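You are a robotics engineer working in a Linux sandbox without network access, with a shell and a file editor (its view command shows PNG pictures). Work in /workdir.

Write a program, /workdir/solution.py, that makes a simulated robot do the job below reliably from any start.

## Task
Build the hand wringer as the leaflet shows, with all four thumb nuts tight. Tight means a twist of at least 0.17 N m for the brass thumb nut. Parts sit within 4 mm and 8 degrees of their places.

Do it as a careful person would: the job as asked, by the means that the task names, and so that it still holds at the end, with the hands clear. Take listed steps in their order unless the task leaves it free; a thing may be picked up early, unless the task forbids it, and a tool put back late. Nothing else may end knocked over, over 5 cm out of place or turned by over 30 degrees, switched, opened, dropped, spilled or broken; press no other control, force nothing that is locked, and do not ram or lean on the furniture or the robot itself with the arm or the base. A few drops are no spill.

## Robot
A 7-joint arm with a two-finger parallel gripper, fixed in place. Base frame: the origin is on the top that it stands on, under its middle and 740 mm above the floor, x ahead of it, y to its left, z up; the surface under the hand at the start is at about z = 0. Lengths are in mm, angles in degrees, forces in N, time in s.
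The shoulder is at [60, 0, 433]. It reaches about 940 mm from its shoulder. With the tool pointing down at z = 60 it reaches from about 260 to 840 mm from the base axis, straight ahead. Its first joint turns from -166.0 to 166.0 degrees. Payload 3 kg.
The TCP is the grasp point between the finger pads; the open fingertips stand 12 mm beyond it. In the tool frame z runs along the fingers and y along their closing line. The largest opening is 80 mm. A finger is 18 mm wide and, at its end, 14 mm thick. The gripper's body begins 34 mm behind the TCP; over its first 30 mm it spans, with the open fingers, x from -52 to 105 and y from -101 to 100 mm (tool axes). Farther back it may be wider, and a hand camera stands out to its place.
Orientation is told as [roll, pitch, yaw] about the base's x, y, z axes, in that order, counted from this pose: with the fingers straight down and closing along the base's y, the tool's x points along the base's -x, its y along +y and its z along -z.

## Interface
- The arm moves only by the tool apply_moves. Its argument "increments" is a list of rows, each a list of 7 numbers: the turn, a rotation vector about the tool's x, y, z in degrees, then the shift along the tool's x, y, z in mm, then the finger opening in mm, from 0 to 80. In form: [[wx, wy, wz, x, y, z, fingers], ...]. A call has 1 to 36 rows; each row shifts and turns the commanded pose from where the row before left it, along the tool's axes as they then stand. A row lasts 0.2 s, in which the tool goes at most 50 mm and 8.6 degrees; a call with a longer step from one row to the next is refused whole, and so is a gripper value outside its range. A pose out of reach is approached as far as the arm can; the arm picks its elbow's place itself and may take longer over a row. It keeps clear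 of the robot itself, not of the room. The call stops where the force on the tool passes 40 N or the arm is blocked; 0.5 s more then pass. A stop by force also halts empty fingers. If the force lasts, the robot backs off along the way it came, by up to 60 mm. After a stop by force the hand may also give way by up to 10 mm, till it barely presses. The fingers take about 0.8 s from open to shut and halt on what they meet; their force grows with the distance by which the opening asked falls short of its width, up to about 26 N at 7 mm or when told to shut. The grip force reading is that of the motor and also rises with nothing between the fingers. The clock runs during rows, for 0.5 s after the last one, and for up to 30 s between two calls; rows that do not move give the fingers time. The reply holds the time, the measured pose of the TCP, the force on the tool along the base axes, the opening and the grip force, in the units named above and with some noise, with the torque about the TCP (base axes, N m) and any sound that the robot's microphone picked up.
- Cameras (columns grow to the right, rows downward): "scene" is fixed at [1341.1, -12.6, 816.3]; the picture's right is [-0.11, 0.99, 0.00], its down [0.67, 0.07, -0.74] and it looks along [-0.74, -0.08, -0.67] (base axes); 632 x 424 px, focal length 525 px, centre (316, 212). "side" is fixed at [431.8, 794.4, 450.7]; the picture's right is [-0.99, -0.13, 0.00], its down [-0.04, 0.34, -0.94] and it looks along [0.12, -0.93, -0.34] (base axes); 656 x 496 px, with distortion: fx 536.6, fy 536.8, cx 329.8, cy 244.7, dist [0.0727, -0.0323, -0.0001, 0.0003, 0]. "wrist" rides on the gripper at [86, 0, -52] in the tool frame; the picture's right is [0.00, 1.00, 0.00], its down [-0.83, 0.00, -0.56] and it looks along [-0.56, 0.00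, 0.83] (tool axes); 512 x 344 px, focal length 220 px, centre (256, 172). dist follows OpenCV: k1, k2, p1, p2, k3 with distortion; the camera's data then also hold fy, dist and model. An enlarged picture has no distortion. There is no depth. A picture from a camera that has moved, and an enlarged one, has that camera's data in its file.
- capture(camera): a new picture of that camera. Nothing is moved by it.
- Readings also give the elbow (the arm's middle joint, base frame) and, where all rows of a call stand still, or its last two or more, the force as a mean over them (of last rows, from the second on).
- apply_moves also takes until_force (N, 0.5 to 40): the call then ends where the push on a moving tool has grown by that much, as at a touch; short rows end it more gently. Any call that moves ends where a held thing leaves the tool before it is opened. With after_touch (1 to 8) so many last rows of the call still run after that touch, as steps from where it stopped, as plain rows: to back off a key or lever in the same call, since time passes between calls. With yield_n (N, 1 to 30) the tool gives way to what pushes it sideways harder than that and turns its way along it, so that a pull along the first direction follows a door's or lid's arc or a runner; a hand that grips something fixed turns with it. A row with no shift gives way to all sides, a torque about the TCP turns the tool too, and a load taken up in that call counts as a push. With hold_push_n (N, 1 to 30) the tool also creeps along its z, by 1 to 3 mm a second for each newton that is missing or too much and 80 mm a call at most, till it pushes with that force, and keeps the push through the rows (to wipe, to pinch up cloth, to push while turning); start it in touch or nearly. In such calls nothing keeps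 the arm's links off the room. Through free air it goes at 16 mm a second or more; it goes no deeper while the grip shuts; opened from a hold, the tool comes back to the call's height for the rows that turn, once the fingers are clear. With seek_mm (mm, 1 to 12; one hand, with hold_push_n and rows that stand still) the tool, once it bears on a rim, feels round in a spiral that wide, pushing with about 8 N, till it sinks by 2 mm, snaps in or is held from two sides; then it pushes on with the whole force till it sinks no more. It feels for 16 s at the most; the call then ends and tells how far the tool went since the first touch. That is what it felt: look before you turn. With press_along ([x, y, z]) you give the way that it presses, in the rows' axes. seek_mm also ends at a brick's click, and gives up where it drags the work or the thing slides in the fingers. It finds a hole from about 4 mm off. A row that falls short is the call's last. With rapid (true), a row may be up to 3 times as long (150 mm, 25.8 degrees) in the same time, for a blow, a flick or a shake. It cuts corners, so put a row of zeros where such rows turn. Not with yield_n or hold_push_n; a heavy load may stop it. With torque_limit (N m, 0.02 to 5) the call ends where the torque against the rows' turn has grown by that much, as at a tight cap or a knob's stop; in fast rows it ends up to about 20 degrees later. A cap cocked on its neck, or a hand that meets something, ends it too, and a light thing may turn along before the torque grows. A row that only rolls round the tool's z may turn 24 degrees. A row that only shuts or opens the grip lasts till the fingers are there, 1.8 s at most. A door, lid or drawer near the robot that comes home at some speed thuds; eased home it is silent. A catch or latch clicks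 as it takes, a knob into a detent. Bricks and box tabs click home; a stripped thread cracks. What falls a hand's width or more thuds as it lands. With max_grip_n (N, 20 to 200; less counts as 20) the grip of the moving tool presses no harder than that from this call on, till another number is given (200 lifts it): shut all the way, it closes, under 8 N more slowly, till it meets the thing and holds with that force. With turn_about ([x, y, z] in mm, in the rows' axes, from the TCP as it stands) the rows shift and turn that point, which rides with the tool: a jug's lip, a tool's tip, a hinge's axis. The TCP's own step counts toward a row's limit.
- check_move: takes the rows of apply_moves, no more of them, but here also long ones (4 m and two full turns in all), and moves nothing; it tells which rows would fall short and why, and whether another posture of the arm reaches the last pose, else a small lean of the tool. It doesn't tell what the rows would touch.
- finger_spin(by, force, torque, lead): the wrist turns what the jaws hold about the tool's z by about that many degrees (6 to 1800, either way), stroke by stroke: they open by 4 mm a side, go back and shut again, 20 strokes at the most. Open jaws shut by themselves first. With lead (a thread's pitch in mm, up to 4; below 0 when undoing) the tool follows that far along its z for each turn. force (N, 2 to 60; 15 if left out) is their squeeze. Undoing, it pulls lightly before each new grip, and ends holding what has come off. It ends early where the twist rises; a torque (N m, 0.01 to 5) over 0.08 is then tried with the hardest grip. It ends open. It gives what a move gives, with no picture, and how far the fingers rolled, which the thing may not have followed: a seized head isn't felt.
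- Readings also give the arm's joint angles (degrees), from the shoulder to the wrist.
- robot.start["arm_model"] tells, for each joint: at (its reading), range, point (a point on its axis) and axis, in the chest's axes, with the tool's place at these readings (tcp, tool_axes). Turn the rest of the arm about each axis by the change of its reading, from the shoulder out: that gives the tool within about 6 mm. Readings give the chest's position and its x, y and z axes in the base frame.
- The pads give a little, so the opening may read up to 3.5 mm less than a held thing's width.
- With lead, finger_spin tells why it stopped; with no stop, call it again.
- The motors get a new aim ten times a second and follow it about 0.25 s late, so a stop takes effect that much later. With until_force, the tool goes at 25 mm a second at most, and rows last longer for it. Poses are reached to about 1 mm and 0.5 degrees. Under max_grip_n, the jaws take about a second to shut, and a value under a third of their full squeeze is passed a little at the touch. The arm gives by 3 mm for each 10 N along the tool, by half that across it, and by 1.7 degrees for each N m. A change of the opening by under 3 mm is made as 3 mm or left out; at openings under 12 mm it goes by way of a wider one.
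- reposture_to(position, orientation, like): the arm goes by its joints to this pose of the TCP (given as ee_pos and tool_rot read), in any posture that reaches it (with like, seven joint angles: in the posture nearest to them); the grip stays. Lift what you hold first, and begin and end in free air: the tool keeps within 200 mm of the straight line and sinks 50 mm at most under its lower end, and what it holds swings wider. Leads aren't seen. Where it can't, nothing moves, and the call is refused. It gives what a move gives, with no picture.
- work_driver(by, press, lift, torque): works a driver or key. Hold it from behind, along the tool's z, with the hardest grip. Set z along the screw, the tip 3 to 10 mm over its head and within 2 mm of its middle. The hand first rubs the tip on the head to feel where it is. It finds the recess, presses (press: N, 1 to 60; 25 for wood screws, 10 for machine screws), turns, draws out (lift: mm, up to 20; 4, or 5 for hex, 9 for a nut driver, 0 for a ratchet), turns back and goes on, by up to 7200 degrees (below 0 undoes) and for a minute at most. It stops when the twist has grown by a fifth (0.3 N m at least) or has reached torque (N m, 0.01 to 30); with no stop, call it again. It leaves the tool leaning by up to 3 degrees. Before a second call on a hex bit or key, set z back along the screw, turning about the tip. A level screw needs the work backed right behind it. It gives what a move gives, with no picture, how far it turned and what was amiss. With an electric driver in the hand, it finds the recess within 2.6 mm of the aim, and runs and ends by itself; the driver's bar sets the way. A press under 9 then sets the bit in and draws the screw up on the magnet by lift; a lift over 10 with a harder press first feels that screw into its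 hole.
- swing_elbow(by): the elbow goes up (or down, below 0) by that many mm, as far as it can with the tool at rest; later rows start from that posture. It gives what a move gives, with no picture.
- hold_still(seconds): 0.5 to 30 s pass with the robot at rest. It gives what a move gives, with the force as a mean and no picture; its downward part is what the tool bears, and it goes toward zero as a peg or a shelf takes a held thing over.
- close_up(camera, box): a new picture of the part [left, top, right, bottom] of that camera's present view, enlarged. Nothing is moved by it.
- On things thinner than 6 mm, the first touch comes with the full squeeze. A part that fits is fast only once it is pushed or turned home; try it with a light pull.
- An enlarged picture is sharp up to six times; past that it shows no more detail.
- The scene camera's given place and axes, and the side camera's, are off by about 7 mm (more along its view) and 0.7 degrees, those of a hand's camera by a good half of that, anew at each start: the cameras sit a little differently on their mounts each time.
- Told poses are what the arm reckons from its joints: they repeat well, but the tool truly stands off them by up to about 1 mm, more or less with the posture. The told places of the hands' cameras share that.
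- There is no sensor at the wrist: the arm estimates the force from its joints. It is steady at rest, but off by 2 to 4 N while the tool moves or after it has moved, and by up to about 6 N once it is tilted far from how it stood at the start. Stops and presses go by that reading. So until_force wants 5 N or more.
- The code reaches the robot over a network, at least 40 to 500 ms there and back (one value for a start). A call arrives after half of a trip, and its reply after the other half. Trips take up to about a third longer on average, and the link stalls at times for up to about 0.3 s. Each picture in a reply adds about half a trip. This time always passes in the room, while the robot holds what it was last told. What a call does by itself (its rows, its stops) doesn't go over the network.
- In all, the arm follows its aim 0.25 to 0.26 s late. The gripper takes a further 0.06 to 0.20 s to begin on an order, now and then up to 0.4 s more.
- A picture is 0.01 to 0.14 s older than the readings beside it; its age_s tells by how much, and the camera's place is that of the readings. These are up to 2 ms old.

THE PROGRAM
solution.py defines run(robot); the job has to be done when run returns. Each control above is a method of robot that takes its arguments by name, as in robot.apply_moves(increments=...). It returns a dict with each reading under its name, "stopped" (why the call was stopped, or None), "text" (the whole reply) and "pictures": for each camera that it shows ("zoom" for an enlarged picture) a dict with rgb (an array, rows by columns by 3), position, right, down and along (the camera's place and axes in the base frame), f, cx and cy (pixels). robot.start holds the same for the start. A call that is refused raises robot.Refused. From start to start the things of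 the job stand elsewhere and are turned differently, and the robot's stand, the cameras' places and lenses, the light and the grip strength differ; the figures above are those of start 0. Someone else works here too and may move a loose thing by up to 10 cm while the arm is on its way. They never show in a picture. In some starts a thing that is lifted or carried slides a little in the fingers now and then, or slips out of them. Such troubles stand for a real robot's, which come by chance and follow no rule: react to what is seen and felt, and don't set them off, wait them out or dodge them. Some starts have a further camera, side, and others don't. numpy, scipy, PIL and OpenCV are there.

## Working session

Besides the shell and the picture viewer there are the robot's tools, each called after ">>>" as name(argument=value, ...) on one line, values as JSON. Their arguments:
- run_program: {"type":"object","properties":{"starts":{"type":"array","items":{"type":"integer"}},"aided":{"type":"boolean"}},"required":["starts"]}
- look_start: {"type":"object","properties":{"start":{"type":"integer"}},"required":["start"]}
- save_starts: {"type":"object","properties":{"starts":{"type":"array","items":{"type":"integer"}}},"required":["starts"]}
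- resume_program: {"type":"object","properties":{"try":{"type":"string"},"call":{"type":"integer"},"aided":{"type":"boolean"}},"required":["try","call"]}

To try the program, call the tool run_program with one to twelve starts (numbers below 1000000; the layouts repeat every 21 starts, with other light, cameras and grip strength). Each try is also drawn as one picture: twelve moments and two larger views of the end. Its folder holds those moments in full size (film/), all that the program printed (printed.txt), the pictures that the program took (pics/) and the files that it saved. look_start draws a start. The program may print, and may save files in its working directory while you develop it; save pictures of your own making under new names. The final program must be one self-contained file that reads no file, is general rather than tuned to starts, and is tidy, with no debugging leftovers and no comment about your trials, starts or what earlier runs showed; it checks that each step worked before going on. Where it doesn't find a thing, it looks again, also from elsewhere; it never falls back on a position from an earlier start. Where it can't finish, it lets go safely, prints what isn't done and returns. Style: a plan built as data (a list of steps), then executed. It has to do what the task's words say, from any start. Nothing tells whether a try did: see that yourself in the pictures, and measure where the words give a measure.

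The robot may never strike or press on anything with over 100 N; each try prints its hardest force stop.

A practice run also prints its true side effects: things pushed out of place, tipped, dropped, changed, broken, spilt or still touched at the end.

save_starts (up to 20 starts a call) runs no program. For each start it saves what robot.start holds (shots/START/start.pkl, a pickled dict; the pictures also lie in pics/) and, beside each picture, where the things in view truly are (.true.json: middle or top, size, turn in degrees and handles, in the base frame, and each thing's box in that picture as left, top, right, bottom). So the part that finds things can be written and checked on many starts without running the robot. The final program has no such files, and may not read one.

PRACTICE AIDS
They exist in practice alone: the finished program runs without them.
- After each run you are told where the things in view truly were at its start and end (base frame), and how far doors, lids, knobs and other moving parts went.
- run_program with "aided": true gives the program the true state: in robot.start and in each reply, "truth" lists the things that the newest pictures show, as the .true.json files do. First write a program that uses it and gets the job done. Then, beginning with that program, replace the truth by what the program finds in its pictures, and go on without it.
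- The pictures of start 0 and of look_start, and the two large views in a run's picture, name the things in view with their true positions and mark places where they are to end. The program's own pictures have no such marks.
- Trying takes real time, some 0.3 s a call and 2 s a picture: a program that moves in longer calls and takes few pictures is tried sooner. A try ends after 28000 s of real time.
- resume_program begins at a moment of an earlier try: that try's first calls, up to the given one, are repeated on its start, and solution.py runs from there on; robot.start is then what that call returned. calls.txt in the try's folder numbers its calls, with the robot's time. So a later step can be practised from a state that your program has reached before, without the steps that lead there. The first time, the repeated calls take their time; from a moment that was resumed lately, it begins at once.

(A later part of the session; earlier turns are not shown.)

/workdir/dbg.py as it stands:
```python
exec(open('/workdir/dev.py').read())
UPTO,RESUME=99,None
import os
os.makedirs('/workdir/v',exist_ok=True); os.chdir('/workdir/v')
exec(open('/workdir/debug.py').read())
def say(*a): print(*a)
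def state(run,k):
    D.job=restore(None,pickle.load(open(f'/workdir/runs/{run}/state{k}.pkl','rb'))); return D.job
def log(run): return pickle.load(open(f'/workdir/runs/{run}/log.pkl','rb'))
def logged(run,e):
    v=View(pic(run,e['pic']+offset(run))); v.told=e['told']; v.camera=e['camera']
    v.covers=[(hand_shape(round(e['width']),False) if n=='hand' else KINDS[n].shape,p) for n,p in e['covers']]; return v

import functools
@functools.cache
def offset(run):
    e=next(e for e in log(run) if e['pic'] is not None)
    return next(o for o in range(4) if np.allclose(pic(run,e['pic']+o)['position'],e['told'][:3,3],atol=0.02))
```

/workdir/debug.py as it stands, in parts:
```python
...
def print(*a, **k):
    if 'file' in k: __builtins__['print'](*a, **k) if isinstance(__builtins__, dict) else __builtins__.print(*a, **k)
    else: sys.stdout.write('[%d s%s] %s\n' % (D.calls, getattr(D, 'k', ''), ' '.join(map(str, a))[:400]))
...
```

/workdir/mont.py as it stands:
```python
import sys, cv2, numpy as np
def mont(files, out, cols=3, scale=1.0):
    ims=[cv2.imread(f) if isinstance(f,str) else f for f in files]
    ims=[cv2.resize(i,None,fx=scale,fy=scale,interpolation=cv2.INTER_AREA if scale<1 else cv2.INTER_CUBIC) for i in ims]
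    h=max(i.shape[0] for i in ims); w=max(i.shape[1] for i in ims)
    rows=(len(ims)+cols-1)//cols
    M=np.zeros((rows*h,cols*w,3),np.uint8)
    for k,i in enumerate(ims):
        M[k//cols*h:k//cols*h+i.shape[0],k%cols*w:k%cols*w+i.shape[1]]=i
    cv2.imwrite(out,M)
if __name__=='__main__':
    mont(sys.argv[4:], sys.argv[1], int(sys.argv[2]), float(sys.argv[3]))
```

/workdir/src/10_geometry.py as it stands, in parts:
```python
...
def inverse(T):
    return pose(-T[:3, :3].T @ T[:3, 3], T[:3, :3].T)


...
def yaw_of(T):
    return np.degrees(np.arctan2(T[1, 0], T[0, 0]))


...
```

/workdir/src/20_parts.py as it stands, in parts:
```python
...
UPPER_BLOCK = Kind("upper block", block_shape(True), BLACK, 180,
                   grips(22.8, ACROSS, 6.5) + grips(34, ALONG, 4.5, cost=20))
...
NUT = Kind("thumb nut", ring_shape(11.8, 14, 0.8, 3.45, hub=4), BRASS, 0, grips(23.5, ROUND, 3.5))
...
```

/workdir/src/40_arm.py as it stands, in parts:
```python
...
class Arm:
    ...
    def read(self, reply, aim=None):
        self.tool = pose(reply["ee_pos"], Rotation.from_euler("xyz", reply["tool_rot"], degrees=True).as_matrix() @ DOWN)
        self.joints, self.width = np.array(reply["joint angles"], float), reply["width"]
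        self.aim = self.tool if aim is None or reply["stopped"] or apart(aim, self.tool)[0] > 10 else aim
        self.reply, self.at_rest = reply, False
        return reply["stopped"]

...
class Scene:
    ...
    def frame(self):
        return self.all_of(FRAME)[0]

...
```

>>> run_program(starts=[7,8,9,10,11,12,14,15,16,17,18,20], aided=true)

```text
start 7: the program ran to its end; ended at 1393 s after 718 calls; force stops 0; side effects: none; picture: runs/036_start7/film.png
truly, at the start (base frame, mm): wringer frame middle [541.0, -266.0, 75.0], turned 148.0 degrees; drip tray middle [242.0, 63.0, 7.0], turned -142.0 degrees; crank roller middle [763.0, -510.0, 40.0], turned -128.0 degrees; top roller middle [724.0, -443.0, 40.0], turned -128.0 degrees; lower block middle [530.0, 51.0, 7.0], turned 150.0 degrees; upper block middle [549.0, -71.0, 11.0], turned 128.0 degrees; rubber buffer middle [454.0, 57.0, 8.0], turned 132.0 degrees; cheek yoke middle [421.0, -30.0, 5.0], turned -144.0 degrees; feed board middle [742.0, -136.0, 5.0], turned 134.0 degrees; lower block middle [503.0, 122.0, 7.0], turned 122.0 degrees; upper block middle [364.0, 47.0, 11.0], turned 122.0 degrees; rubber buffer middle [449.0, 124.0, 8.0], turned 131.0 degrees; cheek yoke middle [371.0, -71.0, 5.0], turned -109.0 degrees; feed board middle [719.0, -234.0, 5.0], turned 139.0 degrees; brass thumb nut middle [357.0, -179.0, 7.0], turned 149.0 degrees; brass thumb nut middle [299.0, -12.0, 7.0], turned 170.0 degrees
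truly, at the end (base frame, mm): wringer frame middle [541.0, -265.0, 75.0], turned 148.0 degrees; drip tray middle [540.0, -265.0, 17.0], turned 148.0 degrees; crank roller middle [517.0, -250.0, 46.0], turned 148.0 degrees; top roller middle [541.0, -266.0, 82.0], turned -32.0 degrees; lower block middle [636.0, -324.0, 27.0], turned 148.0 degrees; upper block middle [636.0, -325.0, 105.0], turned 148.0 degrees; rubber buffer middle [636.0, -325.0, 115.0], turned 176.0 degrees; cheek yoke middle [637.0, -324.0, 130.0], turned 148.0 degrees; feed board middle [512.0, -311.0, 53.0], turned -32.0 degrees; lower block middle [445.0, -207.0, 27.0], turned 148.0 degrees; upper block middle [445.0, -207.0, 105.0], turned 148.0 degrees; rubber buffer middle [445.0, -208.0, 115.0], turned 85.0 degrees; cheek yoke middle [446.0, -206.0, 130.0], turned 148.0 degrees; feed board middle [569.0, -220.0, 53.0], turned 148.0 degrees; brass thumb nut middle [623.0, -346.0, 142.0], turned 135.0 degrees; brass thumb nut middle [432.0, -228.0, 142.0], turned 87.0 degrees
[359 s9] Setback: the jaws have not closed on the yoke.
[364 s9] Setback: the yoke is no longer where it lay.
[718 s16] DONE
[718 s16] calls 718 real 1900

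start 8: the program ran to its end; ended at 1386 s after 796 calls; force stops 0; side effects: none; picture: runs/036_start8/film.png
truly, at the start (base frame, mm): wringer frame middle [556.0, -266.0, 75.0], turned 134.0 degrees; drip tray middle [249.0, 47.0, 7.0], turned -128.0 degrees; crank roller middle [757.0, -488.0, 40.0], turned -144.0 degrees; top roller middle [737.0, -413.0, 40.0], turned -144.0 degrees; lower block middle [532.0, 33.0, 7.0], turned 127.0 degrees; upper block middle [558.0, -91.0, 11.0], turned 171.0 degrees; rubber buffer middle [461.0, -29.0, 8.0], turned 137.0 degrees; cheek yoke middle [383.0, -11.0, 5.0], turned -113.0 degrees; feed board middle [740.0, -151.0, 5.0], turned 133.0 degrees; lower block middle [467.0, 95.0, 7.0], turned 140.0 degrees; upper block middle [427.0, -132.0, 11.0], turned 102.0 degrees; rubber buffer middle [387.0, 124.0, 8.0], turned 104.0 degrees; cheek yoke middle [375.0, -82.0, 5.0], turned -143.0 degrees; feed board middle [707.0, -229.0, 5.0], turned 128.0 degrees; brass thumb nut middle [377.0, -162.0, 7.0], turned 132.0 degrees; brass thumb nut middle [333.0, -129.0, 7.0], turned 160.0 degrees
truly, at the end (base frame, mm): wringer frame middle [556.0, -266.0, 75.0], turned 134.0 degrees; drip tray middle [557.0, -266.0, 17.0], turned 135.0 degrees; crank roller middle [537.0, -245.0, 46.0], turned 134.0 degrees; top roller middle [556.0, -265.0, 82.0], turned -46.0 degrees; lower block middle [635.0, -346.0, 27.0], turned 134.0 degrees; upper block middle [635.0, -345.0, 105.0], turned 134.0 degrees; rubber buffer middle [477.0, -185.0, 115.0], turned 105.0 degrees; cheek yoke middle [478.0, -186.0, 130.0], turned -45.0 degrees; feed board middle [740.0, -151.0, 5.0], turned 133.0 degrees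; lower block middle [478.0, -186.0, 27.0], turned 134.0 degrees; upper block middle [478.0, -185.0, 105.0], turned 134.0 degrees; rubber buffer middle [634.0, -345.0, 115.0], turned 134.0 degrees; cheek yoke middle [634.0, -345.0, 130.0], turned 134.0 degrees; feed board middle [517.0, 35.0, 5.0], turned -46.0 degrees; brass thumb nut middle [653.0, -328.0, 142.0], turned 105.0 degrees; brass thumb nut middle [617.0, -363.0, 142.0], turned 131.0 degrees
[68 s0] Setback: the drip tray has slipped out of the jaws.
[170 s3] Setback: the upper block is no longer where it lay.
[265 s4] Setback: the top roller doesn't go into its seat.
[336 s6] Setback: there is no free way for the arm.
[338 s6] Setback: there is no free way for the arm.
[344 s6] Setback: the upper block is no longer where it lay.
[511 s11] Setback: the thumb nut has slipped out of the jaws.
[579 s12] Setback: the thumb nut has slipped out of the jaws.
[730 s14] Setback: the thumb nut stands 7 mm and 1 degrees off its seat.
[743 s14] Setback: the thumb nut stands 7 mm and 1 degrees off its seat.
[756 s14] Setback: the thumb nut stands 7 mm and 1 degrees off its seat.
[769 s14] Setback: the thumb nut stands 7 mm and 1 degrees off its seat.
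[782 s14] Setback: the thumb nut stands 6 mm and 1 degrees off its seat.
[795 s14] Setback: the thumb nut stands 6 mm and 1 degrees off its seat.
[795 s14] GAVE UP
[796 s14] calls 796 real 1802

start 9: the program ran to its end; ended at 515 s after 301 calls; force stops 0; side effects: none; picture: runs/036_start9/film.png
truly, at the start (base frame, mm): wringer frame middle [539.0, -217.0, 75.0], turned 130.0 degrees; drip tray middle [257.0, 42.0, 7.0], turned -116.0 degrees; crank roller middle [779.0, -488.0, 40.0], turned -118.0 degrees; top roller middle [729.0, -429.0, 40.0], turned -118.0 degrees; lower block middle [536.0, 26.0, 7.0], turned 135.0 degrees; upper block middle [462.0, -50.0, 11.0], turned 127.0 degrees; rubber buffer middle [435.0, 160.0, 8.0], turned 111.0 degrees; cheek yoke middle [401.0, -9.0, 5.0], turned -141.0 degrees; feed board middle [703.0, -127.0, 5.0], turned 137.0 degrees; lower block middle [461.0, 91.0, 7.0], turned 116.0 degrees; upper block middle [500.0, 51.0, 11.0], turned 138.0 degrees; rubber buffer middle [389.0, 108.0, 8.0], turned 111.0 degrees; cheek yoke middle [364.0, -81.0, 5.0], turned -149.0 degrees; feed board middle [671.0, -177.0, 5.0], turned 135.0 degrees; brass thumb nut middle [376.0, -230.0, 7.0], turned 157.0 degrees; brass thumb nut middle [304.0, -108.0, 7.0], turned 144.0 degrees
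truly, at the end (base frame, mm): wringer frame middle [539.0, -217.0, 75.0], turned 130.0 degrees; drip tray middle [538.0, -217.0, 17.0], turned 130.0 degrees; crank roller middle [519.0, -195.0, 47.0], turned 130.0 degrees; top roller middle [538.0, -217.0, 83.0], turned 130.0 degrees; lower block middle [467.0, -131.0, 27.0], turned 130.0 degrees; upper block middle [424.0, -101.0, 11.0], turned 127.0 degrees; rubber buffer middle [435.0, 160.0, 8.0], turned 111.0 degrees; cheek yoke middle [401.0, -9.0, 5.0], turned -141.0 degrees; feed board middle [703.0, -127.0, 5.0], turned 137.0 degrees; lower block middle [611.0, -303.0, 27.0], turned 130.0 degrees; upper block middle [610.0, -303.0, 105.0], turned 130.0 degrees; rubber buffer middle [389.0, 108.0, 8.0], turned 111.0 degrees; cheek yoke middle [364.0, -81.0, 5.0], turned -149.0 degrees; feed board middle [671.0, -177.0, 5.0], turned 135.0 degrees; brass thumb nut middle [376.0, -230.0, 7.0], turned 157.0 degrees; brass thumb nut middle [304.0, -108.0, 7.0], turned 144.0 degrees
[167 s3] Setback: the jaws have not closed on the upper block.
[174 s3] Setback: the upper block is no longer where it lay.
[295 s6] Setback: the arm can't get at the upper block.
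[296 s6] Setback: the arm can't get at the upper block.
[297 s6] Setback: the arm can't get at the upper block.
[298 s6] Setback: the arm can't get at the upper block.
[299 s6] Setback: the arm can't get at the upper block.
[300 s6] Setback: the arm can't get at the upper block.
[300 s6] GAVE UP
[301 s6] calls 301 real 633

start 10: the program ran to its end; ended at 1293 s after 684 calls; force stops 0; side effects: none; picture: runs/036_start10/film.png
truly, at the start (base frame, mm): wringer frame middle [536.0, 163.0, 75.0], turned -168.0 degrees; drip tray middle [102.0, 287.0, 7.0], turned -97.0 degrees; crank roller middle [799.0, 191.0, 40.0], turned -97.0 degrees; top roller middle [731.0, 228.0, 40.0], turned -97.0 degrees; lower block middle [343.0, 380.0, 7.0], turned -168.0 degrees; upper block middle [258.0, 252.0, 11.0], turned 166.0 degrees; rubber buffer middle [285.0, 390.0, 8.0], turned 148.0 degrees; cheek yoke middle [192.0, 208.0, 5.0], turned -90.0 degrees; feed board middle [528.0, 381.0, 5.0], turned 174.0 degrees; lower block middle [277.0, 337.0, 7.0], turned 159.0 degrees; upper block middle [212.0, 292.0, 11.0], turned 175.0 degrees; rubber buffer middle [206.0, 336.0, 8.0], turned -163.0 degrees; cheek yoke middle [332.0, 185.0, 5.0], turned -69.0 degrees; feed board middle [553.0, 305.0, 5.0], turned -178.0 degrees; brass thumb nut middle [298.0, 114.0, 7.0], turned -168.0 degrees; brass thumb nut middle [195.0, 166.0, 7.0], turned 166.0 degrees
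truly, at the end (base frame, mm): wringer frame middle [536.0, 163.0, 75.0], turned -168.0 degrees; drip tray middle [537.0, 163.0, 17.0], turned -168.0 degrees; crank roller middle [509.0, 157.0, 46.0], turned -168.0 degrees; top roller middle [536.0, 163.0, 82.0], turned -168.0 degrees; lower block middle [646.0, 186.0, 27.0], turned -168.0 degrees; upper block middle [426.0, 140.0, 105.0], turned -168.0 degrees; rubber buffer middle [426.0, 139.0, 115.0], turned 101.0 degrees; cheek yoke middle [426.0, 140.0, 130.0], turned 12.0 degrees; feed board middle [525.0, 215.0, 53.0], turned -168.0 degrees; lower block middle [426.0, 140.0, 27.0], turned -168.0 degrees; upper block middle [646.0, 186.0, 105.0], turned -168.0 degrees; rubber buffer middle [646.0, 186.0, 115.0], turned 147.0 degrees; cheek yoke middle [646.0, 186.0, 130.0], turned -168.0 degrees; feed board middle [547.0, 110.0, 53.0], turned -168.0 degrees; brass thumb nut middle [651.0, 161.0, 142.0], turned -134.0 degrees; brass thumb nut middle [432.0, 115.0, 142.0], turned 179.0 degrees
[684 s16] DONE
[684 s16] calls 684 real 1812

start 11: the program ran to its end; ended at 1360 s after 681 calls; force stops 0; side effects: none; picture: runs/036_start11/film.png
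truly, at the start (base frame, mm): wringer frame middle [478.0, -249.0, 75.0], turned 127.0 degrees; drip tray middle [265.0, 131.0, 7.0], turned -125.0 degrees; crank roller middle [683.0, -517.0, 40.0], turned -137.0 degrees; top roller middle [654.0, -445.0, 40.0], turned -137.0 degrees; lower block middle [466.0, 0.0, 7.0], turned 130.0 degrees; upper block middle [540.0, -4.0, 11.0], turned 123.0 degrees; rubber buffer middle [384.0, 27.0, 8.0], turned 158.0 degrees; cheek yoke middle [333.0, -18.0, 5.0], turned -137.0 degrees; feed board middle [646.0, -121.0, 5.0], turned 132.0 degrees; lower block middle [417.0, -36.0, 7.0], turned 132.0 degrees; upper block middle [441.0, 91.0, 11.0], turned 126.0 degrees; rubber buffer middle [280.0, 39.0, 8.0], turned 157.0 degrees; cheek yoke middle [269.0, -20.0, 5.0], turned -141.0 degrees; feed board middle [597.0, -181.0, 5.0], turned 133.0 degrees; brass thumb nut middle [344.0, -98.0, 7.0], turned 127.0 degrees; brass thumb nut middle [208.0, -110.0, 7.0], turned 148.0 degrees
truly, at the end (base frame, mm): wringer frame middle [478.0, -248.0, 75.0], turned 127.0 degrees; drip tray middle [477.0, -248.0, 17.0], turned 127.0 degrees; crank roller middle [461.0, -226.0, 46.0], turned 127.0 degrees; top roller middle [478.0, -248.0, 82.0], turned 127.0 degrees; lower block middle [410.0, -159.0, 27.0], turned 127.0 degrees; upper block middle [410.0, -159.0, 105.0], turned 127.0 degrees; rubber buffer middle [545.0, -338.0, 115.0], turned 179.0 degrees; cheek yoke middle [545.0, -338.0, 130.0], turned -53.0 degrees; feed board middle [520.0, -216.0, 53.0], turned 127.0 degrees; lower block middle [546.0, -338.0, 27.0], turned 127.0 degrees; upper block middle [546.0, -338.0, 105.0], turned 127.0 degrees; rubber buffer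 middle [409.0, -159.0, 115.0], turned -148.0 degrees; cheek yoke middle [411.0, -159.0, 130.0], turned -53.0 degrees; feed board middle [435.0, -280.0, 53.0], turned 127.0 degrees; brass thumb nut middle [430.0, -144.0, 142.0], turned 129.0 degrees; brass thumb nut middle [390.0, -174.0, 142.0], turned 145.0 degrees
[681 s16] DONE
[681 s16] calls 681 real 1812

start 12: the program ran to its end; ended at 107 s after 53 calls; force stops 0; side effects: none; picture: runs/036_start12/film.png
truly, at the start (base frame, mm): wringer frame middle [439.0, -237.0, 75.0], turned 125.0 degrees; drip tray middle [256.0, 130.0, 7.0], turned -118.0 degrees; crank roller middle [776.0, -416.0, 40.0], turned -133.0 degrees; top roller middle [742.0, -346.0, 40.0], turned -133.0 degrees; lower block middle [444.0, -3.0, 7.0], turned 136.0 degrees; upper block middle [389.0, 13.0, 11.0], turned 161.0 degrees; rubber buffer middle [409.0, 86.0, 8.0], turned 126.0 degrees; cheek yoke middle [310.0, -7.0, 5.0], turned -114.0 degrees; feed board middle [658.0, -131.0, 5.0], turned 124.0 degrees; lower block middle [469.0, 82.0, 7.0], turned 130.0 degrees; upper block middle [344.0, 44.0, 11.0], turned 122.0 degrees; rubber buffer middle [335.0, 96.0, 8.0], turned 145.0 degrees; cheek yoke middle [256.0, -22.0, 5.0], turned -140.0 degrees; feed board middle [600.0, -177.0, 5.0], turned 135.0 degrees; brass thumb nut middle [219.0, -141.0, 7.0], turned 164.0 degrees; brass thumb nut middle [294.0, -95.0, 7.0], turned 115.0 degrees
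truly, at the end (base frame, mm): wringer frame middle [439.0, -237.0, 75.0], turned 125.0 degrees; drip tray middle [256.0, 130.0, 7.0], turned -118.0 degrees; crank roller middle [776.0, -416.0, 40.0], turned -133.0 degrees; top roller middle [742.0, -346.0, 40.0], turned -133.0 degrees; lower block middle [444.0, -3.0, 7.0], turned 136.0 degrees; upper block middle [389.0, 13.0, 11.0], turned 161.0 degrees; rubber buffer middle [409.0, 86.0, 8.0], turned 126.0 degrees; cheek yoke middle [310.0, -7.0, 5.0], turned -114.0 degrees; feed board middle [658.0, -131.0, 5.0], turned 124.0 degrees; lower block middle [469.0, 82.0, 7.0], turned 130.0 degrees; upper block middle [344.0, 44.0, 11.0], turned 122.0 degrees; rubber buffer middle [335.0, 96.0, 8.0], turned 145.0 degrees; cheek yoke middle [256.0, -22.0, 5.0], turned -140.0 degrees; feed board middle [600.0, -177.0, 5.0], turned 135.0 degrees; brass thumb nut middle [219.0, -141.0, 7.0], turned 164.0 degrees; brass thumb nut middle [294.0, -95.0, 7.0], turned 115.0 degrees
[8 s] Setback: the frame and the leaflet are not to be seen.
[17 s] Setback: the frame and the leaflet are not to be seen.
[26 s] Setback: the frame and the leaflet are not to be seen.
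[35 s] Setback: the frame and the leaflet are not to be seen.
[44 s] Setback: the frame and the leaflet are not to be seen.
[53 s] Setback: the frame and the leaflet are not to be seen.
[53 s] calls 53 real 245

start 14: the program ran to its end; ended at 1222 s after 718 calls; force stops 0; side effects: none; picture: runs/036_start14/film.png
truly, at the start (base frame, mm): wringer frame middle [557.0, 204.0, 75.0], turned 174.0 degrees; drip tray middle [130.0, 330.0, 7.0], turned -65.0 degrees; crank roller middle [862.0, 180.0, 40.0], turned -73.0 degrees; top roller middle [784.0, 187.0, 40.0], turned -73.0 degrees; lower block middle [372.0, 383.0, 7.0], turned -178.0 degrees; upper block middle [333.0, 321.0, 11.0], turned 179.0 degrees; rubber buffer middle [235.0, 413.0, 8.0], turned 164.0 degrees; cheek yoke middle [264.0, 264.0, 5.0], turned -109.0 degrees; feed board middle [655.0, 423.0, 5.0], turned -176.0 degrees; lower block middle [297.0, 389.0, 7.0], turned -154.0 degrees; upper block middle [266.0, 318.0, 11.0], turned 170.0 degrees; rubber buffer middle [239.0, 370.0, 8.0], turned -178.0 degrees; cheek yoke middle [356.0, 256.0, 5.0], turned -79.0 degrees; feed board middle [615.0, 344.0, 5.0], turned 175.0 degrees; brass thumb nut middle [319.0, 159.0, 7.0], turned -156.0 degrees; brass thumb nut middle [212.0, 167.0, 7.0], turned -168.0 degrees
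truly, at the end (base frame, mm): wringer frame middle [557.0, 204.0, 75.0], turned 174.0 degrees; drip tray middle [556.0, 204.0, 17.0], turned 174.0 degrees; crank roller middle [529.0, 207.0, 46.0], turned 174.0 degrees; top roller middle [558.0, 205.0, 82.0], turned -6.0 degrees; lower block middle [668.0, 192.0, 27.0], turned 174.0 degrees; upper block middle [446.0, 217.0, 105.0], turned 174.0 degrees; rubber buffer middle [669.0, 191.0, 115.0], turned 164.0 degrees; cheek yoke middle [669.0, 193.0, 130.0], turned 174.0 degrees; feed board middle [551.0, 151.0, 53.0], turned -6.0 degrees; lower block middle [445.0, 216.0, 27.0], turned 174.0 degrees; upper block middle [669.0, 192.0, 105.0], turned 174.0 degrees; rubber buffer middle [446.0, 216.0, 115.0], turned 145.0 degrees; cheek yoke middle [446.0, 216.0, 130.0], turned 174.0 degrees; feed board middle [563.0, 258.0, 53.0], turned 174.0 degrees; brass thumb nut middle [665.0, 167.0, 142.0], turned 167.0 degrees; brass thumb nut middle [443.0, 192.0, 142.0], turned -176.0 degrees
[596 s14] Setback: the thumb nut doesn't sit in the jaws as it should.
[600 s14] Setback: the thumb nut doesn't sit in the jaws as it should.
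[718 s16] DONE
[718 s16] calls 718 real 1753

start 15: the program ran to its end; ended at 1308 s after 748 calls; force stops 0; side effects: none; picture: runs/036_start15/film.png
truly, at the start (base frame, mm): wringer frame middle [566.0, -245.0, 75.0], turned 136.0 degrees; drip tray middle [222.0, -5.0, 7.0], turned -116.0 degrees; crank roller middle [800.0, -413.0, 40.0], turned -140.0 degrees; top roller middle [775.0, -340.0, 40.0], turned -140.0 degrees; lower block middle [581.0, -93.0, 7.0], turned 141.0 degrees; upper block middle [499.0, -3.0, 11.0], turned 155.0 degrees; rubber buffer middle [358.0, 71.0, 8.0], turned 130.0 degrees; cheek yoke middle [442.0, -65.0, 5.0], turned -133.0 degrees; feed board middle [719.0, -137.0, 5.0], turned 139.0 degrees; lower block middle [535.0, 88.0, 7.0], turned 130.0 degrees; upper block middle [391.0, 18.0, 11.0], turned 136.0 degrees; rubber buffer middle [448.0, 154.0, 8.0], turned 112.0 degrees; cheek yoke middle [398.0, -107.0, 5.0], turned -138.0 degrees; feed board middle [671.0, -177.0, 5.0], turned 135.0 degrees; brass thumb nut middle [347.0, -43.0, 7.0], turned 140.0 degrees; brass thumb nut middle [356.0, -123.0, 7.0], turned 150.0 degrees
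truly, at the end (base frame, mm): wringer frame middle [566.0, -244.0, 75.0], turned 136.0 degrees; drip tray middle [567.0, -245.0, 17.0], turned 136.0 degrees; crank roller middle [546.0, -224.0, 46.0], turned 136.0 degrees; top roller middle [567.0, -245.0, 82.0], turned -44.0 degrees; lower block middle [486.0, -166.0, 27.0], turned 136.0 degrees; upper block middle [647.0, -323.0, 105.0], turned 136.0 degrees; rubber buffer middle [486.0, -167.0, 115.0], turned 94.0 degrees; cheek yoke middle [646.0, -324.0, 130.0], turned -44.0 degrees; feed board middle [529.0, -283.0, 53.0], turned -44.0 degrees; lower block middle [647.0, -323.0, 27.0], turned 136.0 degrees; upper block middle [487.0, -166.0, 105.0], turned 136.0 degrees; rubber buffer middle [646.0, -323.0, 115.0], turned 141.0 degrees; cheek yoke middle [486.0, -167.0, 130.0], turned -44.0 degrees; feed board middle [714.0, -235.0, 5.0], turned 135.0 degrees; brass thumb nut middle [629.0, -341.0, 142.0], turned 93.0 degrees; brass thumb nut middle [469.0, -184.0, 142.0], turned 101.0 degrees
[147 s2] Setback: something is in the way of the jaws at the feed board.
[153 s2] Setback: the feed board is no longer where it lay.
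[439 s10] Setback: the yoke has slipped out of the jaws.
[708 s15] Setback: the feed board has slipped out of the jaws.
[742 s16] Setback: the arm can't get at the feed board.
[743 s16] Setback: the arm can't get at the feed board.
[744 s16] Setback: the arm can't get at the feed board.
[745 s16] Setback: the arm can't get at the feed board.
[746 s16] Setback: the arm can't get at the feed board.
[747 s16] Setback: the arm can't get at the feed board.
[747 s16] GAVE UP
[748 s16] calls 748 real 1776

start 16: the program ran to its end; ended at 1308 s after 701 calls; force stops 0; side effects: none; picture: runs/036_start16/film.png
truly, at the start (base frame, mm): wringer frame middle [496.0, -332.0, 75.0], turned 136.0 degrees; drip tray middle [256.0, 83.0, 7.0], turned -120.0 degrees; crank roller middle [701.0, -567.0, 40.0], turned -148.0 degrees; top roller middle [688.0, -491.0, 40.0], turned -148.0 degrees; lower block middle [462.0, -33.0, 7.0], turned 139.0 degrees; upper block middle [408.0, -75.0, 11.0], turned 124.0 degrees; rubber buffer middle [312.0, -36.0, 8.0], turned 120.0 degrees; cheek yoke middle [373.0, -118.0, 5.0], turned -144.0 degrees; feed board middle [666.0, -191.0, 5.0], turned 133.0 degrees; lower block middle [415.0, 11.0, 7.0], turned 136.0 degrees; upper block middle [383.0, -36.0, 11.0], turned 138.0 degrees; rubber buffer middle [402.0, 79.0, 8.0], turned 113.0 degrees; cheek yoke middle [289.0, -76.0, 5.0], turned -139.0 degrees; feed board middle [631.0, -293.0, 5.0], turned 128.0 degrees; brass thumb nut middle [333.0, -170.0, 7.0], turned 164.0 degrees; brass thumb nut middle [305.0, -217.0, 7.0], turned 148.0 degrees
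truly, at the end (base frame, mm): wringer frame middle [496.0, -332.0, 75.0], turned 135.0 degrees; drip tray middle [496.0, -331.0, 17.0], turned 135.0 degrees; crank roller middle [476.0, -312.0, 46.0], turned 135.0 degrees; top roller middle [495.0, -332.0, 82.0], turned -45.0 degrees; lower block middle [416.0, -254.0, 27.0], turned 135.0 degrees; upper block middle [415.0, -253.0, 105.0], turned 135.0 degrees; rubber buffer middle [415.0, -253.0, 115.0], turned -45.0 degrees; cheek yoke middle [576.0, -411.0, 130.0], turned 135.0 degrees; feed board middle [458.0, -370.0, 53.0], turned -45.0 degrees; lower block middle [576.0, -410.0, 27.0], turned 135.0 degrees; upper block middle [576.0, -411.0, 105.0], turned 135.0 degrees; rubber buffer middle [575.0, -411.0, 115.0], turned 69.0 degrees; cheek yoke middle [415.0, -254.0, 130.0], turned -44.0 degrees; feed board middle [534.0, -294.0, 53.0], turned 135.0 degrees; brass thumb nut middle [434.0, -236.0, 142.0], turned 151.0 degrees; brass thumb nut middle [399.0, -271.0, 142.0], turned 137.0 degrees
[701 s16] DONE
[701 s16] calls 701 real 1796

start 17: the program ran to its end; ended at 1258 s after 644 calls; force stops 0; side effects: none; picture: runs/036_start17/film.png
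truly, at the start (base frame, mm): wringer frame middle [479.0, -265.0, 75.0], turned 131.0 degrees; drip tray middle [213.0, 130.0, 7.0], turned -139.0 degrees; crank roller middle [739.0, -436.0, 40.0], turned -106.0 degrees; top roller middle [678.0, -389.0, 40.0], turned -106.0 degrees; lower block middle [439.0, -25.0, 7.0], turned 112.0 degrees; upper block middle [411.0, -91.0, 11.0], turned 134.0 degrees; rubber buffer middle [390.0, 167.0, 8.0], turned 174.0 degrees; cheek yoke middle [291.0, 13.0, 5.0], turned -136.0 degrees; feed board middle [645.0, -118.0, 5.0], turned 140.0 degrees; lower block middle [461.0, 46.0, 7.0], turned 144.0 degrees; upper block middle [363.0, 6.0, 11.0], turned 134.0 degrees; rubber buffer middle [362.0, 120.0, 8.0], turned 131.0 degrees; cheek yoke middle [341.0, -62.0, 5.0], turned -134.0 degrees; feed board middle [607.0, -178.0, 5.0], turned 138.0 degrees; brass thumb nut middle [182.0, -62.0, 7.0], turned 106.0 degrees; brass thumb nut middle [486.0, 8.0, 7.0], turned 132.0 degrees
truly, at the end (base frame, mm): wringer frame middle [479.0, -265.0, 75.0], turned 131.0 degrees; drip tray middle [479.0, -265.0, 17.0], turned 131.0 degrees; crank roller middle [460.0, -244.0, 46.0], turned 131.0 degrees; top roller middle [479.0, -265.0, 82.0], turned -49.0 degrees; lower block middle [552.0, -350.0, 27.0], turned 131.0 degrees; upper block middle [405.0, -180.0, 105.0], turned 131.0 degrees; rubber buffer middle [553.0, -350.0, 115.0], turned -179.0 degrees; cheek yoke middle [405.0, -181.0, 130.0], turned -49.0 degrees; feed board middle [645.0, -118.0, 5.0], turned 140.0 degrees; lower block middle [405.0, -181.0, 27.0], turned 131.0 degrees; upper block middle [553.0, -349.0, 105.0], turned 131.0 degrees; rubber buffer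 middle [404.0, -180.0, 115.0], turned 83.0 degrees; cheek yoke middle [552.0, -350.0, 130.0], turned -49.0 degrees; feed board middle [607.0, -178.0, 5.0], turned 138.0 degrees; brass thumb nut middle [330.0, -178.0, 7.0], turned 135.0 degrees; brass thumb nut middle [534.0, -366.0, 142.0], turned 59.0 degrees
[460 s11] Setback: the thumb nut is no longer where it lay.
[638 s14] Setback: the arm can't get at the thumb nut.
[639 s14] Setback: the arm can't get at the thumb nut.
[640 s14] Setback: the arm can't get at the thumb nut.
[641 s14] Setback: the arm can't get at the thumb nut.
[642 s14] Setback: the arm can't get at the thumb nut.
[643 s14] Setback: the arm can't get at the thumb nut.
[643 s14] GAVE UP
[644 s14] calls 644 real 1662

start 18: the program ran to its end; ended at 1232 s after 740 calls; force stops 0; side effects: none; picture: runs/036_start18/film.png
truly, at the start (base frame, mm): wringer frame middle [515.0, -249.0, 75.0], turned 136.0 degrees; drip tray middle [213.0, 110.0, 7.0], turned -129.0 degrees; crank roller middle [746.0, -444.0, 40.0], turned -125.0 degrees; top roller middle [703.0, -379.0, 40.0], turned -125.0 degrees; lower block middle [464.0, 25.0, 7.0], turned 124.0 degrees; upper block middle [399.0, -2.0, 11.0], turned 110.0 degrees; rubber buffer middle [343.0, 147.0, 8.0], turned 166.0 degrees; cheek yoke middle [378.0, -68.0, 5.0], turned -121.0 degrees; feed board middle [680.0, -126.0, 5.0], turned 134.0 degrees; lower block middle [418.0, 88.0, 7.0], turned 141.0 degrees; upper block middle [305.0, -74.0, 11.0], turned 129.0 degrees; rubber buffer middle [383.0, 61.0, 8.0], turned 131.0 degrees; cheek yoke middle [276.0, 4.0, 5.0], turned -167.0 degrees; feed board middle [591.0, -150.0, 5.0], turned 129.0 degrees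; brass thumb nut middle [322.0, -143.0, 7.0], turned 105.0 degrees; brass thumb nut middle [208.0, -27.0, 7.0], turned 113.0 degrees
truly, at the end (base frame, mm): wringer frame middle [515.0, -249.0, 75.0], turned 136.0 degrees; drip tray middle [515.0, -249.0, 17.0], turned 136.0 degrees; crank roller middle [494.0, -229.0, 46.0], turned 136.0 degrees; top roller middle [515.0, -249.0, 82.0], turned 136.0 degrees; lower block middle [434.0, -171.0, 27.0], turned 136.0 degrees; upper block middle [596.0, -327.0, 105.0], turned 136.0 degrees; rubber buffer middle [435.0, -171.0, 115.0], turned 78.0 degrees; cheek yoke middle [595.0, -326.0, 130.0], turned 136.0 degrees; feed board middle [477.0, -287.0, 53.0], turned 136.0 degrees; lower block middle [595.0, -327.0, 27.0], turned 136.0 degrees; upper block middle [435.0, -171.0, 105.0], turned 136.0 degrees; rubber buffer middle [595.0, -327.0, 115.0], turned 102.0 degrees; cheek yoke middle [435.0, -171.0, 130.0], turned 136.0 degrees; feed board middle [552.0, -210.0, 53.0], turned 136.0 degrees; brass thumb nut middle [578.0, -345.0, 142.0], turned 46.0 degrees; brass thumb nut middle [417.0, -189.0, 142.0], turned 114.0 degrees
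[423 s10] Setback: the jaws have not closed on the yoke.
[428 s10] Setback: the yoke is no longer where it lay.
[740 s16] DONE
[740 s16] calls 740 real 1767

start 20: the program ran to its end; ended at 603 s after 423 calls; force stops 0; side effects: none; picture: runs/036_start20/film.png
truly, at the start (base frame, mm): wringer frame middle [550.0, -92.0, 75.0], turned -165.0 degrees; drip tray middle [180.0, -145.0, 7.0], turned -82.0 degrees; crank roller middle [863.0, -119.0, 40.0], turned -69.0 degrees; top roller middle [786.0, -117.0, 40.0], turned -69.0 degrees; lower block middle [364.0, 133.0, 7.0], turned -171.0 degrees; upper block middle [374.0, 43.0, 11.0], turned 179.0 degrees; rubber buffer middle [304.0, 143.0, 8.0], turned -166.0 degrees; cheek yoke middle [302.0, -31.0, 5.0], turned -88.0 degrees; feed board middle [690.0, 109.0, 5.0], turned 177.0 degrees; lower block middle [276.0, 96.0, 7.0], turned -176.0 degrees; upper block middle [302.0, 24.0, 11.0], turned -172.0 degrees; rubber buffer middle [211.0, -11.0, 8.0], turned 155.0 degrees; cheek yoke middle [295.0, -69.0, 5.0], turned -96.0 degrees; feed board middle [600.0, 49.0, 5.0], turned 180.0 degrees; brass thumb nut middle [320.0, -244.0, 7.0], turned 166.0 degrees; brass thumb nut middle [322.0, -150.0, 7.0], turned 175.0 degrees
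truly, at the end (base frame, mm): wringer frame middle [550.0, -92.0, 75.0], turned -165.0 degrees; drip tray middle [550.0, -92.0, 17.0], turned 15.0 degrees; crank roller middle [863.0, -120.0, 40.0], turned -70.0 degrees; top roller middle [785.0, -118.0, 40.0], turned -69.0 degrees; lower block middle [659.0, -63.0, 27.0], turned -165.0 degrees; upper block middle [364.0, -19.0, 11.0], turned -180.0 degrees; rubber buffer middle [304.0, 143.0, 8.0], turned -166.0 degrees; cheek yoke middle [302.0, -31.0, 5.0], turned -88.0 degrees; feed board middle [690.0, 109.0, 5.0], turned 177.0 degrees; lower block middle [442.0, -122.0, 27.0], turned 15.0 degrees; upper block middle [302.0, 24.0, 11.0], turned -172.0 degrees; rubber buffer middle [211.0, -11.0, 8.0], turned 155.0 degrees; cheek yoke middle [295.0, -69.0, 5.0], turned -96.0 degrees; feed board middle [600.0, 49.0, 5.0], turned 180.0 degrees; brass thumb nut middle [320.0, -244.0, 7.0], turned 166.0 degrees; brass thumb nut middle [322.0, -150.0, 7.0], turned 175.0 degrees
[168 s3] Setback: the crank roller has slipped out of the jaws.
[219 s3] Setback: the arm can't get at the crank roller.
[270 s3] Setback: the arm can't get at the crank roller.
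[320 s3] Setback: the arm can't get at the crank roller.
[371 s3] Setback: the arm can't get at the crank roller.
[422 s3] Setback: the arm can't get at the crank roller.
[422 s3] GAVE UP
[423 s3] calls 423 real 643
```

```bash
cd /workdir
cat > /tmp/a.py <<'E'
exec(open('/workdir/dbg.py').read())
for run,k,kind in (('036_start9',6,UPPER_BLOCK),('036_start17',14,NUT)):
    job=state(run,k); I=inverse(job.scene.frame.place)
    for t in job.scene.things:
        if t.seat is None: print(t.kind.name,t.place[:3,3].round(),(I@t.place)[:3,3].round(),round(yaw_of(I@t.place)))
    print()
E
python3 /tmp/a.py | cut -d']' -f2- | tr '\n' ';' | sed 's/  */ /g'; echo; grep -E "SETBACK|fit .*(upper block)" runs/036_start9/trace.txt | sed -n 3,14p | cut -c1-140;  grep -E "SETBACK|fit .*(thumb nut)" runs/036_start17/trace.txt | grep -A3 -B2 "no longer" | cut -c1-140
```

```text
 stand [0. 0. 0.] [511. 273. -0.] -130; frame [ 538. -217. 0.] [0. 0. 0.] 0; leaflet [ 427. -383. 0.] [-57. 192. -0.] -2; feed board [ 671. -177. 0.] [ -55. -128. -0.] -175; feed board [ 703. -127. 0.] [ -37. -185. 0.] -173; thumb nut [566. -7. 0.] [ 142. -156. -0.] -130; thumb nut [552. -54. 0.] [ 115. -115. -0.] -130; yoke [400. -8. 0.] [248. -29. -0.] -91; yoke [363. -81. 0.] [216. 47. -0.] -100; rubber buffer [435. 161. 0.] [ 356. -164. -0.] -130; rubber buffer [388. 109. 0.] [345. -94. -0.] -130; thumb nut [ 304. -108. 0.] [234. 109. -0.] -130; thumb nut [ 375. -230. 0.] [ 94. 133. -0.] -130; rack [ 733. -431. 0.] [-290. -12. -0.] -68; upper block [ 418. -105. 0.] [163. 20. -0.] 178; ; stand [0. 0. 0.] [514. 186. -1.] -131; frame [ 479. -265. 0.] [0. 0. 0.] 0; leaflet [ 246. -250. 0.] [164. 165. -0.] 18; feed board [ 607. -178. 0.] [ -19. -154. 0.] -173; feed board [ 645. -117. 0.] [ 1. -223. 0.] -171; rack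 [ 694. -392. 0.] [-238. -77. 0.] -57; thumb nut [ 330. -178. 0.] [163. 55. -0.] -131; ;
[38] fit 26 upper block pic 19 score 0.24 at [ 757.86 -343.4     0.03] yaw -70.7 d [-8.66  9.08  0.03] [ -0.01   0.04 -70.72] 1.1s
[47] fit 35 upper block pic 26 score 0.25 at [ 790.56 -365.35   -0.09] yaw 62.5 d [-7.47  4.2  -0.09] [ 0.   -0.01 62.45] 1.1s
[48] fit 36 upper block pic 27 score 0.18 at [ 835.09 -363.56    0.09] yaw -20.3 d [1.19 1.72 0.09] [  0.    -0.02 -20.34] 1.1s
[49] fit 37 upper block pic 28 score 0.17 at [ 700.32 -521.4     0.01] yaw -43.3 d [-8.49  5.24  0.01] [ -0.     0.01 -43.33] 1.7s
[61] fit 48 upper block pic 38 score 0.89 at [500.1   51.6    0.26] yaw -42.5 d [2.5  0.64 0.26] [ -0.02  -0.11 -42.48] 0.6s
[163] fit 77 upper block pic 62 score 0.78 at [460.5  -49.67   0.18] yaw -53.4 d [ 0.15 -0.64  0.18] [ 0.01 -0.14  0.21] 0.2s
[167] SETBACK the jaws have not closed on the upper block
[174] fit 78 upper block pic 63 score 0.02 at [468.53 -46.69  -0.01] yaw -53.7 d [ 2.4   8.22 -0.01] [-0.   -0.01 -0.27] 0.3s
[174] SETBACK the upper block is no longer where it lay
[260] fit 99 upper block pic 81 score 0.41 at [ 418.13 -104.67   -0.01] yaw -53.2 d [ 9.06  8.61 -0.01] [  0.01  -0.04 -53.15] 0.5s
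[264] fit 100 upper block pic 83 score 0.06 at [ 128.08 -366.68   -0.  ] yaw 22.1 d [ 8.92  1.26 -0.  ] [-0.   -0.   22.05] 0.7s
[265] fit 101 upper block pic 84 score 0.56 at [ 417.5  -105.14    0.03] yaw -52.2 d [ 9.07 13.32  0.03] [  0.    -0.   -52.18] 0.9s
[182] fit 78 thumb nut pic 68 score 0.79 at [ 372.1  -126.      0.81] yaw -0.0 d [-0.07  0.77  0.81] [-0.02  0.01 -0.01] 0.1s
[460] fit 153 thumb nut pic 127 score 0.03 at [479.31   1.31  -0.  ] yaw -0.0 d [-6.91 -6.99 -0.  ] [-0.01  0.01  0.  ] 0.1s
[460] SETBACK the thumb nut is no longer where it lay
[465] fit 154 thumb nut pic 129 score 0.85 at [425.15  17.5    0.31] yaw -0.0 d [ 0.94 -0.06  0.31] [ 0.02  0.   -0.01] 0.1s
[469] fit 155 thumb nut pic 130 score 0.91 at [425.25  17.06   0.81] yaw -0.0 d [ 0.11 -0.44  0.81] [ 0.04  0.01 -0.01] 0.1s
[477] fit 156 thumb nut pic 131 score 0.78 at [ 571.64 -331.94  165.43] yaw -33.8 d [-0.04  0.24  0.47] [ 0.46 -0.43 -0.  ] 0.0s
```

```bash
cd /workdir; ls runs/036_start9/film | head -3; python3 mont.py v/m.png 3 0.7 runs/036_start9/film/$(ls runs/036_start9/film | grep -v json | tail -1) runs/036_start17/film/$(ls runs/036_start17/film | grep -v json| tail -1) runs/036_start15/film/$(ls runs/036_start15/film | grep -v json| tail -1) runs/036_start12/pics/000_scene.png $(ls runs/036_start12/pics/*scene.png | sed -n 2,3p); ls runs/036_start9/film
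```

```text
00_0s.png
01_24s.png
02_50s.png
00_0s.png
01_24s.png
02_50s.png
03_66s.png
04_99s.png
05_132s.png
06_184s.png
07_235s.png
08_295s.png
09_347s.png
10_431s.png
11_515s.png
```

View /workdir/v/m.png

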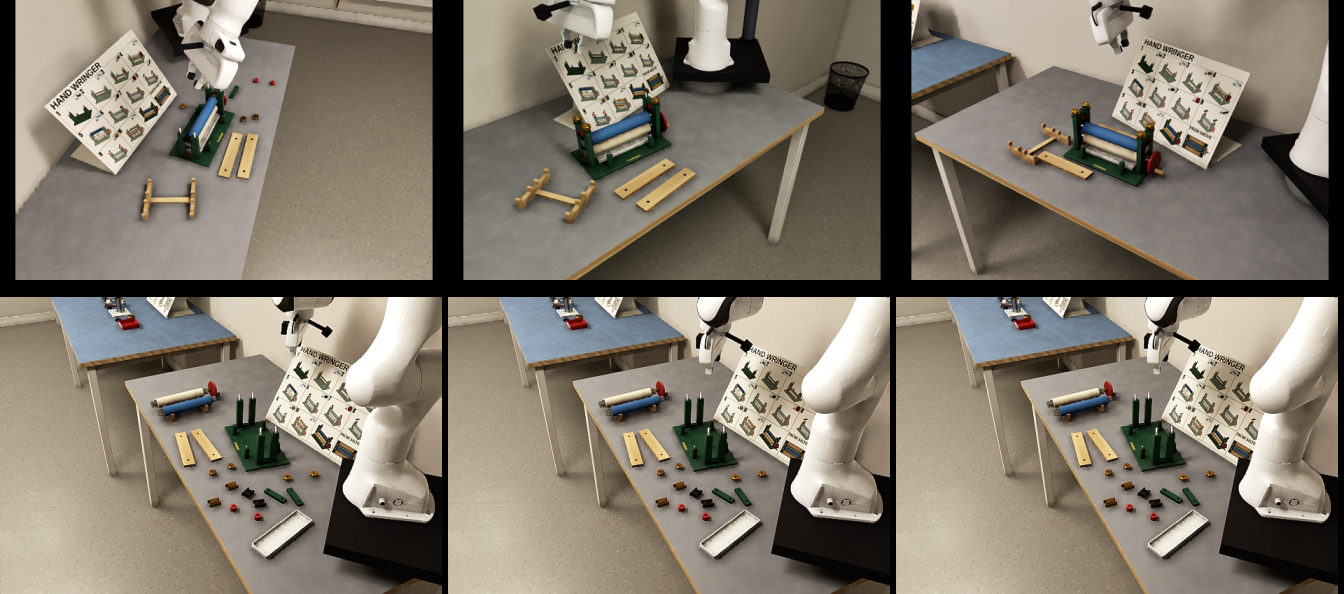

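```bash
cd /workdir; awk -F'[][]' '$2>=158 && $2<=262' runs/036_start9/trace.txt | cut -c1-170 | head -40
```

```text
[158]    apply_moves 1  t264 [ 505.6 -168.   126.4] [  0.  -14.9 132. ] F [-0.9 -1.  -0.8] w 46.2 g 0.1   
[159]    apply_moves 6  t266 [ 505.7 -168.2  215.3] [  0.  -14.8 132. ] F [ 0.4 -1.7 -2.8] w 46.2 g 0.0   
[160]    reposture_to 0  t272 [461.  -49.5 214.7] [ -0.1   0.1 -53.6] F [ 2.4 -1.3 -2. ] w 46.2 g 0.1   
[161]    apply_moves 12  t275 [461.3 -49.   81.7] [  0.    0.1 -53.6] F [-0.6  1.1  0.1] w 46.2 g 0.0   
[163] fit 77 upper block pic 62 score 0.78 at [460.5  -49.67   0.18] yaw -53.4 d [ 0.15 -0.64  0.18] [ 0.01 -0.14  0.21] 0.2s
[164]    apply_moves 3  t278 [460.8 -49.6  55.6] [ -0.1   0.1 -53.6] F [-0.9 -0.2  1.2] w 46.2 g 0.0   
[165]    apply_moves 8 10.0 t280 [460.8 -49.7  16.9] [  0.    0.1 -53.6] F [0.8 0.7 0.9] w 46.2 g 0.0   
[166]    apply_moves 1  t282 [460.4 -49.6  16.5] [ -0.1   0.1 -53.6] F [1.2 0.6 0.7] w 0.0 g 18.1   
[167]    apply_moves 1  t283 [460.5 -49.6  16.5] [  0.    0.1 -53.6] F [1.1 0.6 0.6] w 46.2 g 0.2   
[167] SETBACK the jaws have not closed on the upper block
[168]    apply_moves 6 15 t285 [460.7 -49.7  41.8] [  0.    0.1 -53.6] F [ 0.5  0.2 -2.8] w 46.2 g 0.0   
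[169]    apply_moves 1  t286 [460.8 -49.7  41.6] [  0.    0.1 -53.6] F [ 0.3  0.3 -2.8] w 35.2 g 0.2   
[170]    apply_moves 12  t290 [460.4 -49.9 216. ] [  0.    0.1 -53.6] F [-1.4  0.  -4.3] w 35.2 g 0.1   
[171]    reposture_to 0  t292 [486.8 -30.7 215.2] [ 0.1 30.  36.9] F [-0.2  1.3 -1.3] w 35.2 g 0.2   
[172]    apply_moves 12  t295 [486.2 -30.5  78.1] [ 0.  30.  36.7] F [ 0.6 -0.5 -0.6] w 35.2 g 0.1   
[174] fit 78 upper block pic 63 score 0.02 at [468.53 -46.69  -0.01] yaw -53.7 d [ 2.4   8.22 -0.01] [-0.   -0.01 -0.27] 0.3s
[174] SETBACK the upper block is no longer where it lay
[175]    apply_moves 6 15 t299 [486.4 -30.7 104.1] [ 0.  29.9 36.7] F [ 0.1 -0.6 -2.3] w 35.2 g 0.1   
[176]    apply_moves 1  t309 [486.5 -30.8 104. ] [ 0.  30.  36.7] F [ 0.3 -0.7 -2.3] w 48.2 g 0.1   
[177]    reposture_to 0  t312 [ 701.4 -448.4  215.2] [ -7.  -15.   63.7] F [-0.3  0.3 -3.1] w 48.2 g 0.0   
[178]    apply_moves 5  t314 [ 700.3 -448.2  158.6] [ -7.  -15.   63.7] F [-0.5 -1.5  0.8] w 48.2 g 0.1   
[180] fit 79 top roller pic 64 score 0.87 at [ 726.87 -430.27   40.4 ] yaw 61.7 d [-3.    0.29  0.4 ] [-0.   -0.09 -0.02] 0.2s
[181]    apply_moves 5  t317 [ 710.1 -442.9  113.8] [ -7.3 -14.9  63.8] F [-1.1 -0.7 -0.9] w 48.2 g 0.0   
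[182]    apply_moves 15 10.0 t321 [ 725.6 -429.5   44.5] [ -7.3 -14.9  63.8] F [-1.  -0.1  0. ] w 48.2 g 0.1   
[183]    apply_moves 1  t323 [ 725.7 -429.7   44.9] [ -7.3 -14.9  63.8] F [-1.9  0.9  1.7] w 35.8 g 28.5   
[184]    apply_moves 20 18 t327 [ 642.5 -384.9   45. ] [ -7.4 -14.9  63.7] F [ 1.1 -1.7  0.5] w 35.8 g 28.7   
[185]    apply_moves 1  t329 [ 642.5 -384.9   45. ] [ -7.3 -14.9  63.7] F [ 0.6 -1.3  0.1] w 40.7 g 0.1   
[186]    apply_moves 5 15 t331 [ 638.3 -388.4   64.3] [ -7.3 -15.   63.7] F [-0.5 -1.4 -2.2] w 40.7 g 0.1   
[187]    apply_moves 7  t333 [ 615.3 -405.3  160.6] [ -7.4 -14.9  63.7] F [ 0.5 -1.5 -3.5] w 40.7 g 0.1   
[188]    apply_moves 1  t334 [ 615.4 -405.4  160.3] [ -7.3 -15.   63.7] F [ 0.6 -1.3 -3.2] w 47.7 g 0.0   
[189]    reposture_to 0  t337 [ 722.4 -391.1  153.1] [ 0.  24.8 61.8] F [ 0.1  2.2 -2.2] w 47.7 g 0.0   
[191] fit 80 crank roller pic 65 score 0.81 at [ 708.62 -418.3    40.11] yaw -118.2 d [-2.5   0.56  0.11] [-0.    0.15  0.1 ] 0.2s
[192]    apply_moves 5  t340 [ 714.  -407.3  109.5] [ 0.  24.8 61.8] F [ 1.   0.3 -1.1] w 47.7 g 0.1   
[193]    apply_moves 15 10.0 t344 [ 699.7 -434.    45. ] [ 0.  24.7 61.8] F [ 0.9  0.3 -0.3] w 47.7 g 0.1   
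[194]    apply_moves 1  t345 [ 699.8 -433.8   45.1] [ 0.  24.8 61.8] F [0.8 0.3 0. ] w 35.8 g 29.0   
[195]    apply_moves 7 25 t347 [ 699.1 -433.4   74.5] [ 0.  24.7 61.8] F [ 0.8  0.3 -6.7] w 35.8 g 29.1   
[196]    apply_moves 10  t350 [ 699.4 -432.6  215.1] [ 0.  24.7 61.8] F [ 1.2  0.5 -8.1] w 35.8 g 29.1   
[197]    reposture_to 0  t353 [ 525.9 -202.   289.9] [ -0.1  24.8 -50. ] F [ 0.3 -1.  -4.4] w 35.8 g 29.1   
[198]    apply_moves 8  t355 [ 525.8 -202.3  205.1] [ -0.1  24.8 -50. ] F [-1.5 -1.5 -4.2] w 35.8 g 28.9   
[200] fit 81 crank roller pic 66 score 0.70 at [ 536.44 -215.32  200.58] yaw 130.1 d [ 0.64 -0.44  0.44] [-0.07 -0.02  0.02] 0.1s
```

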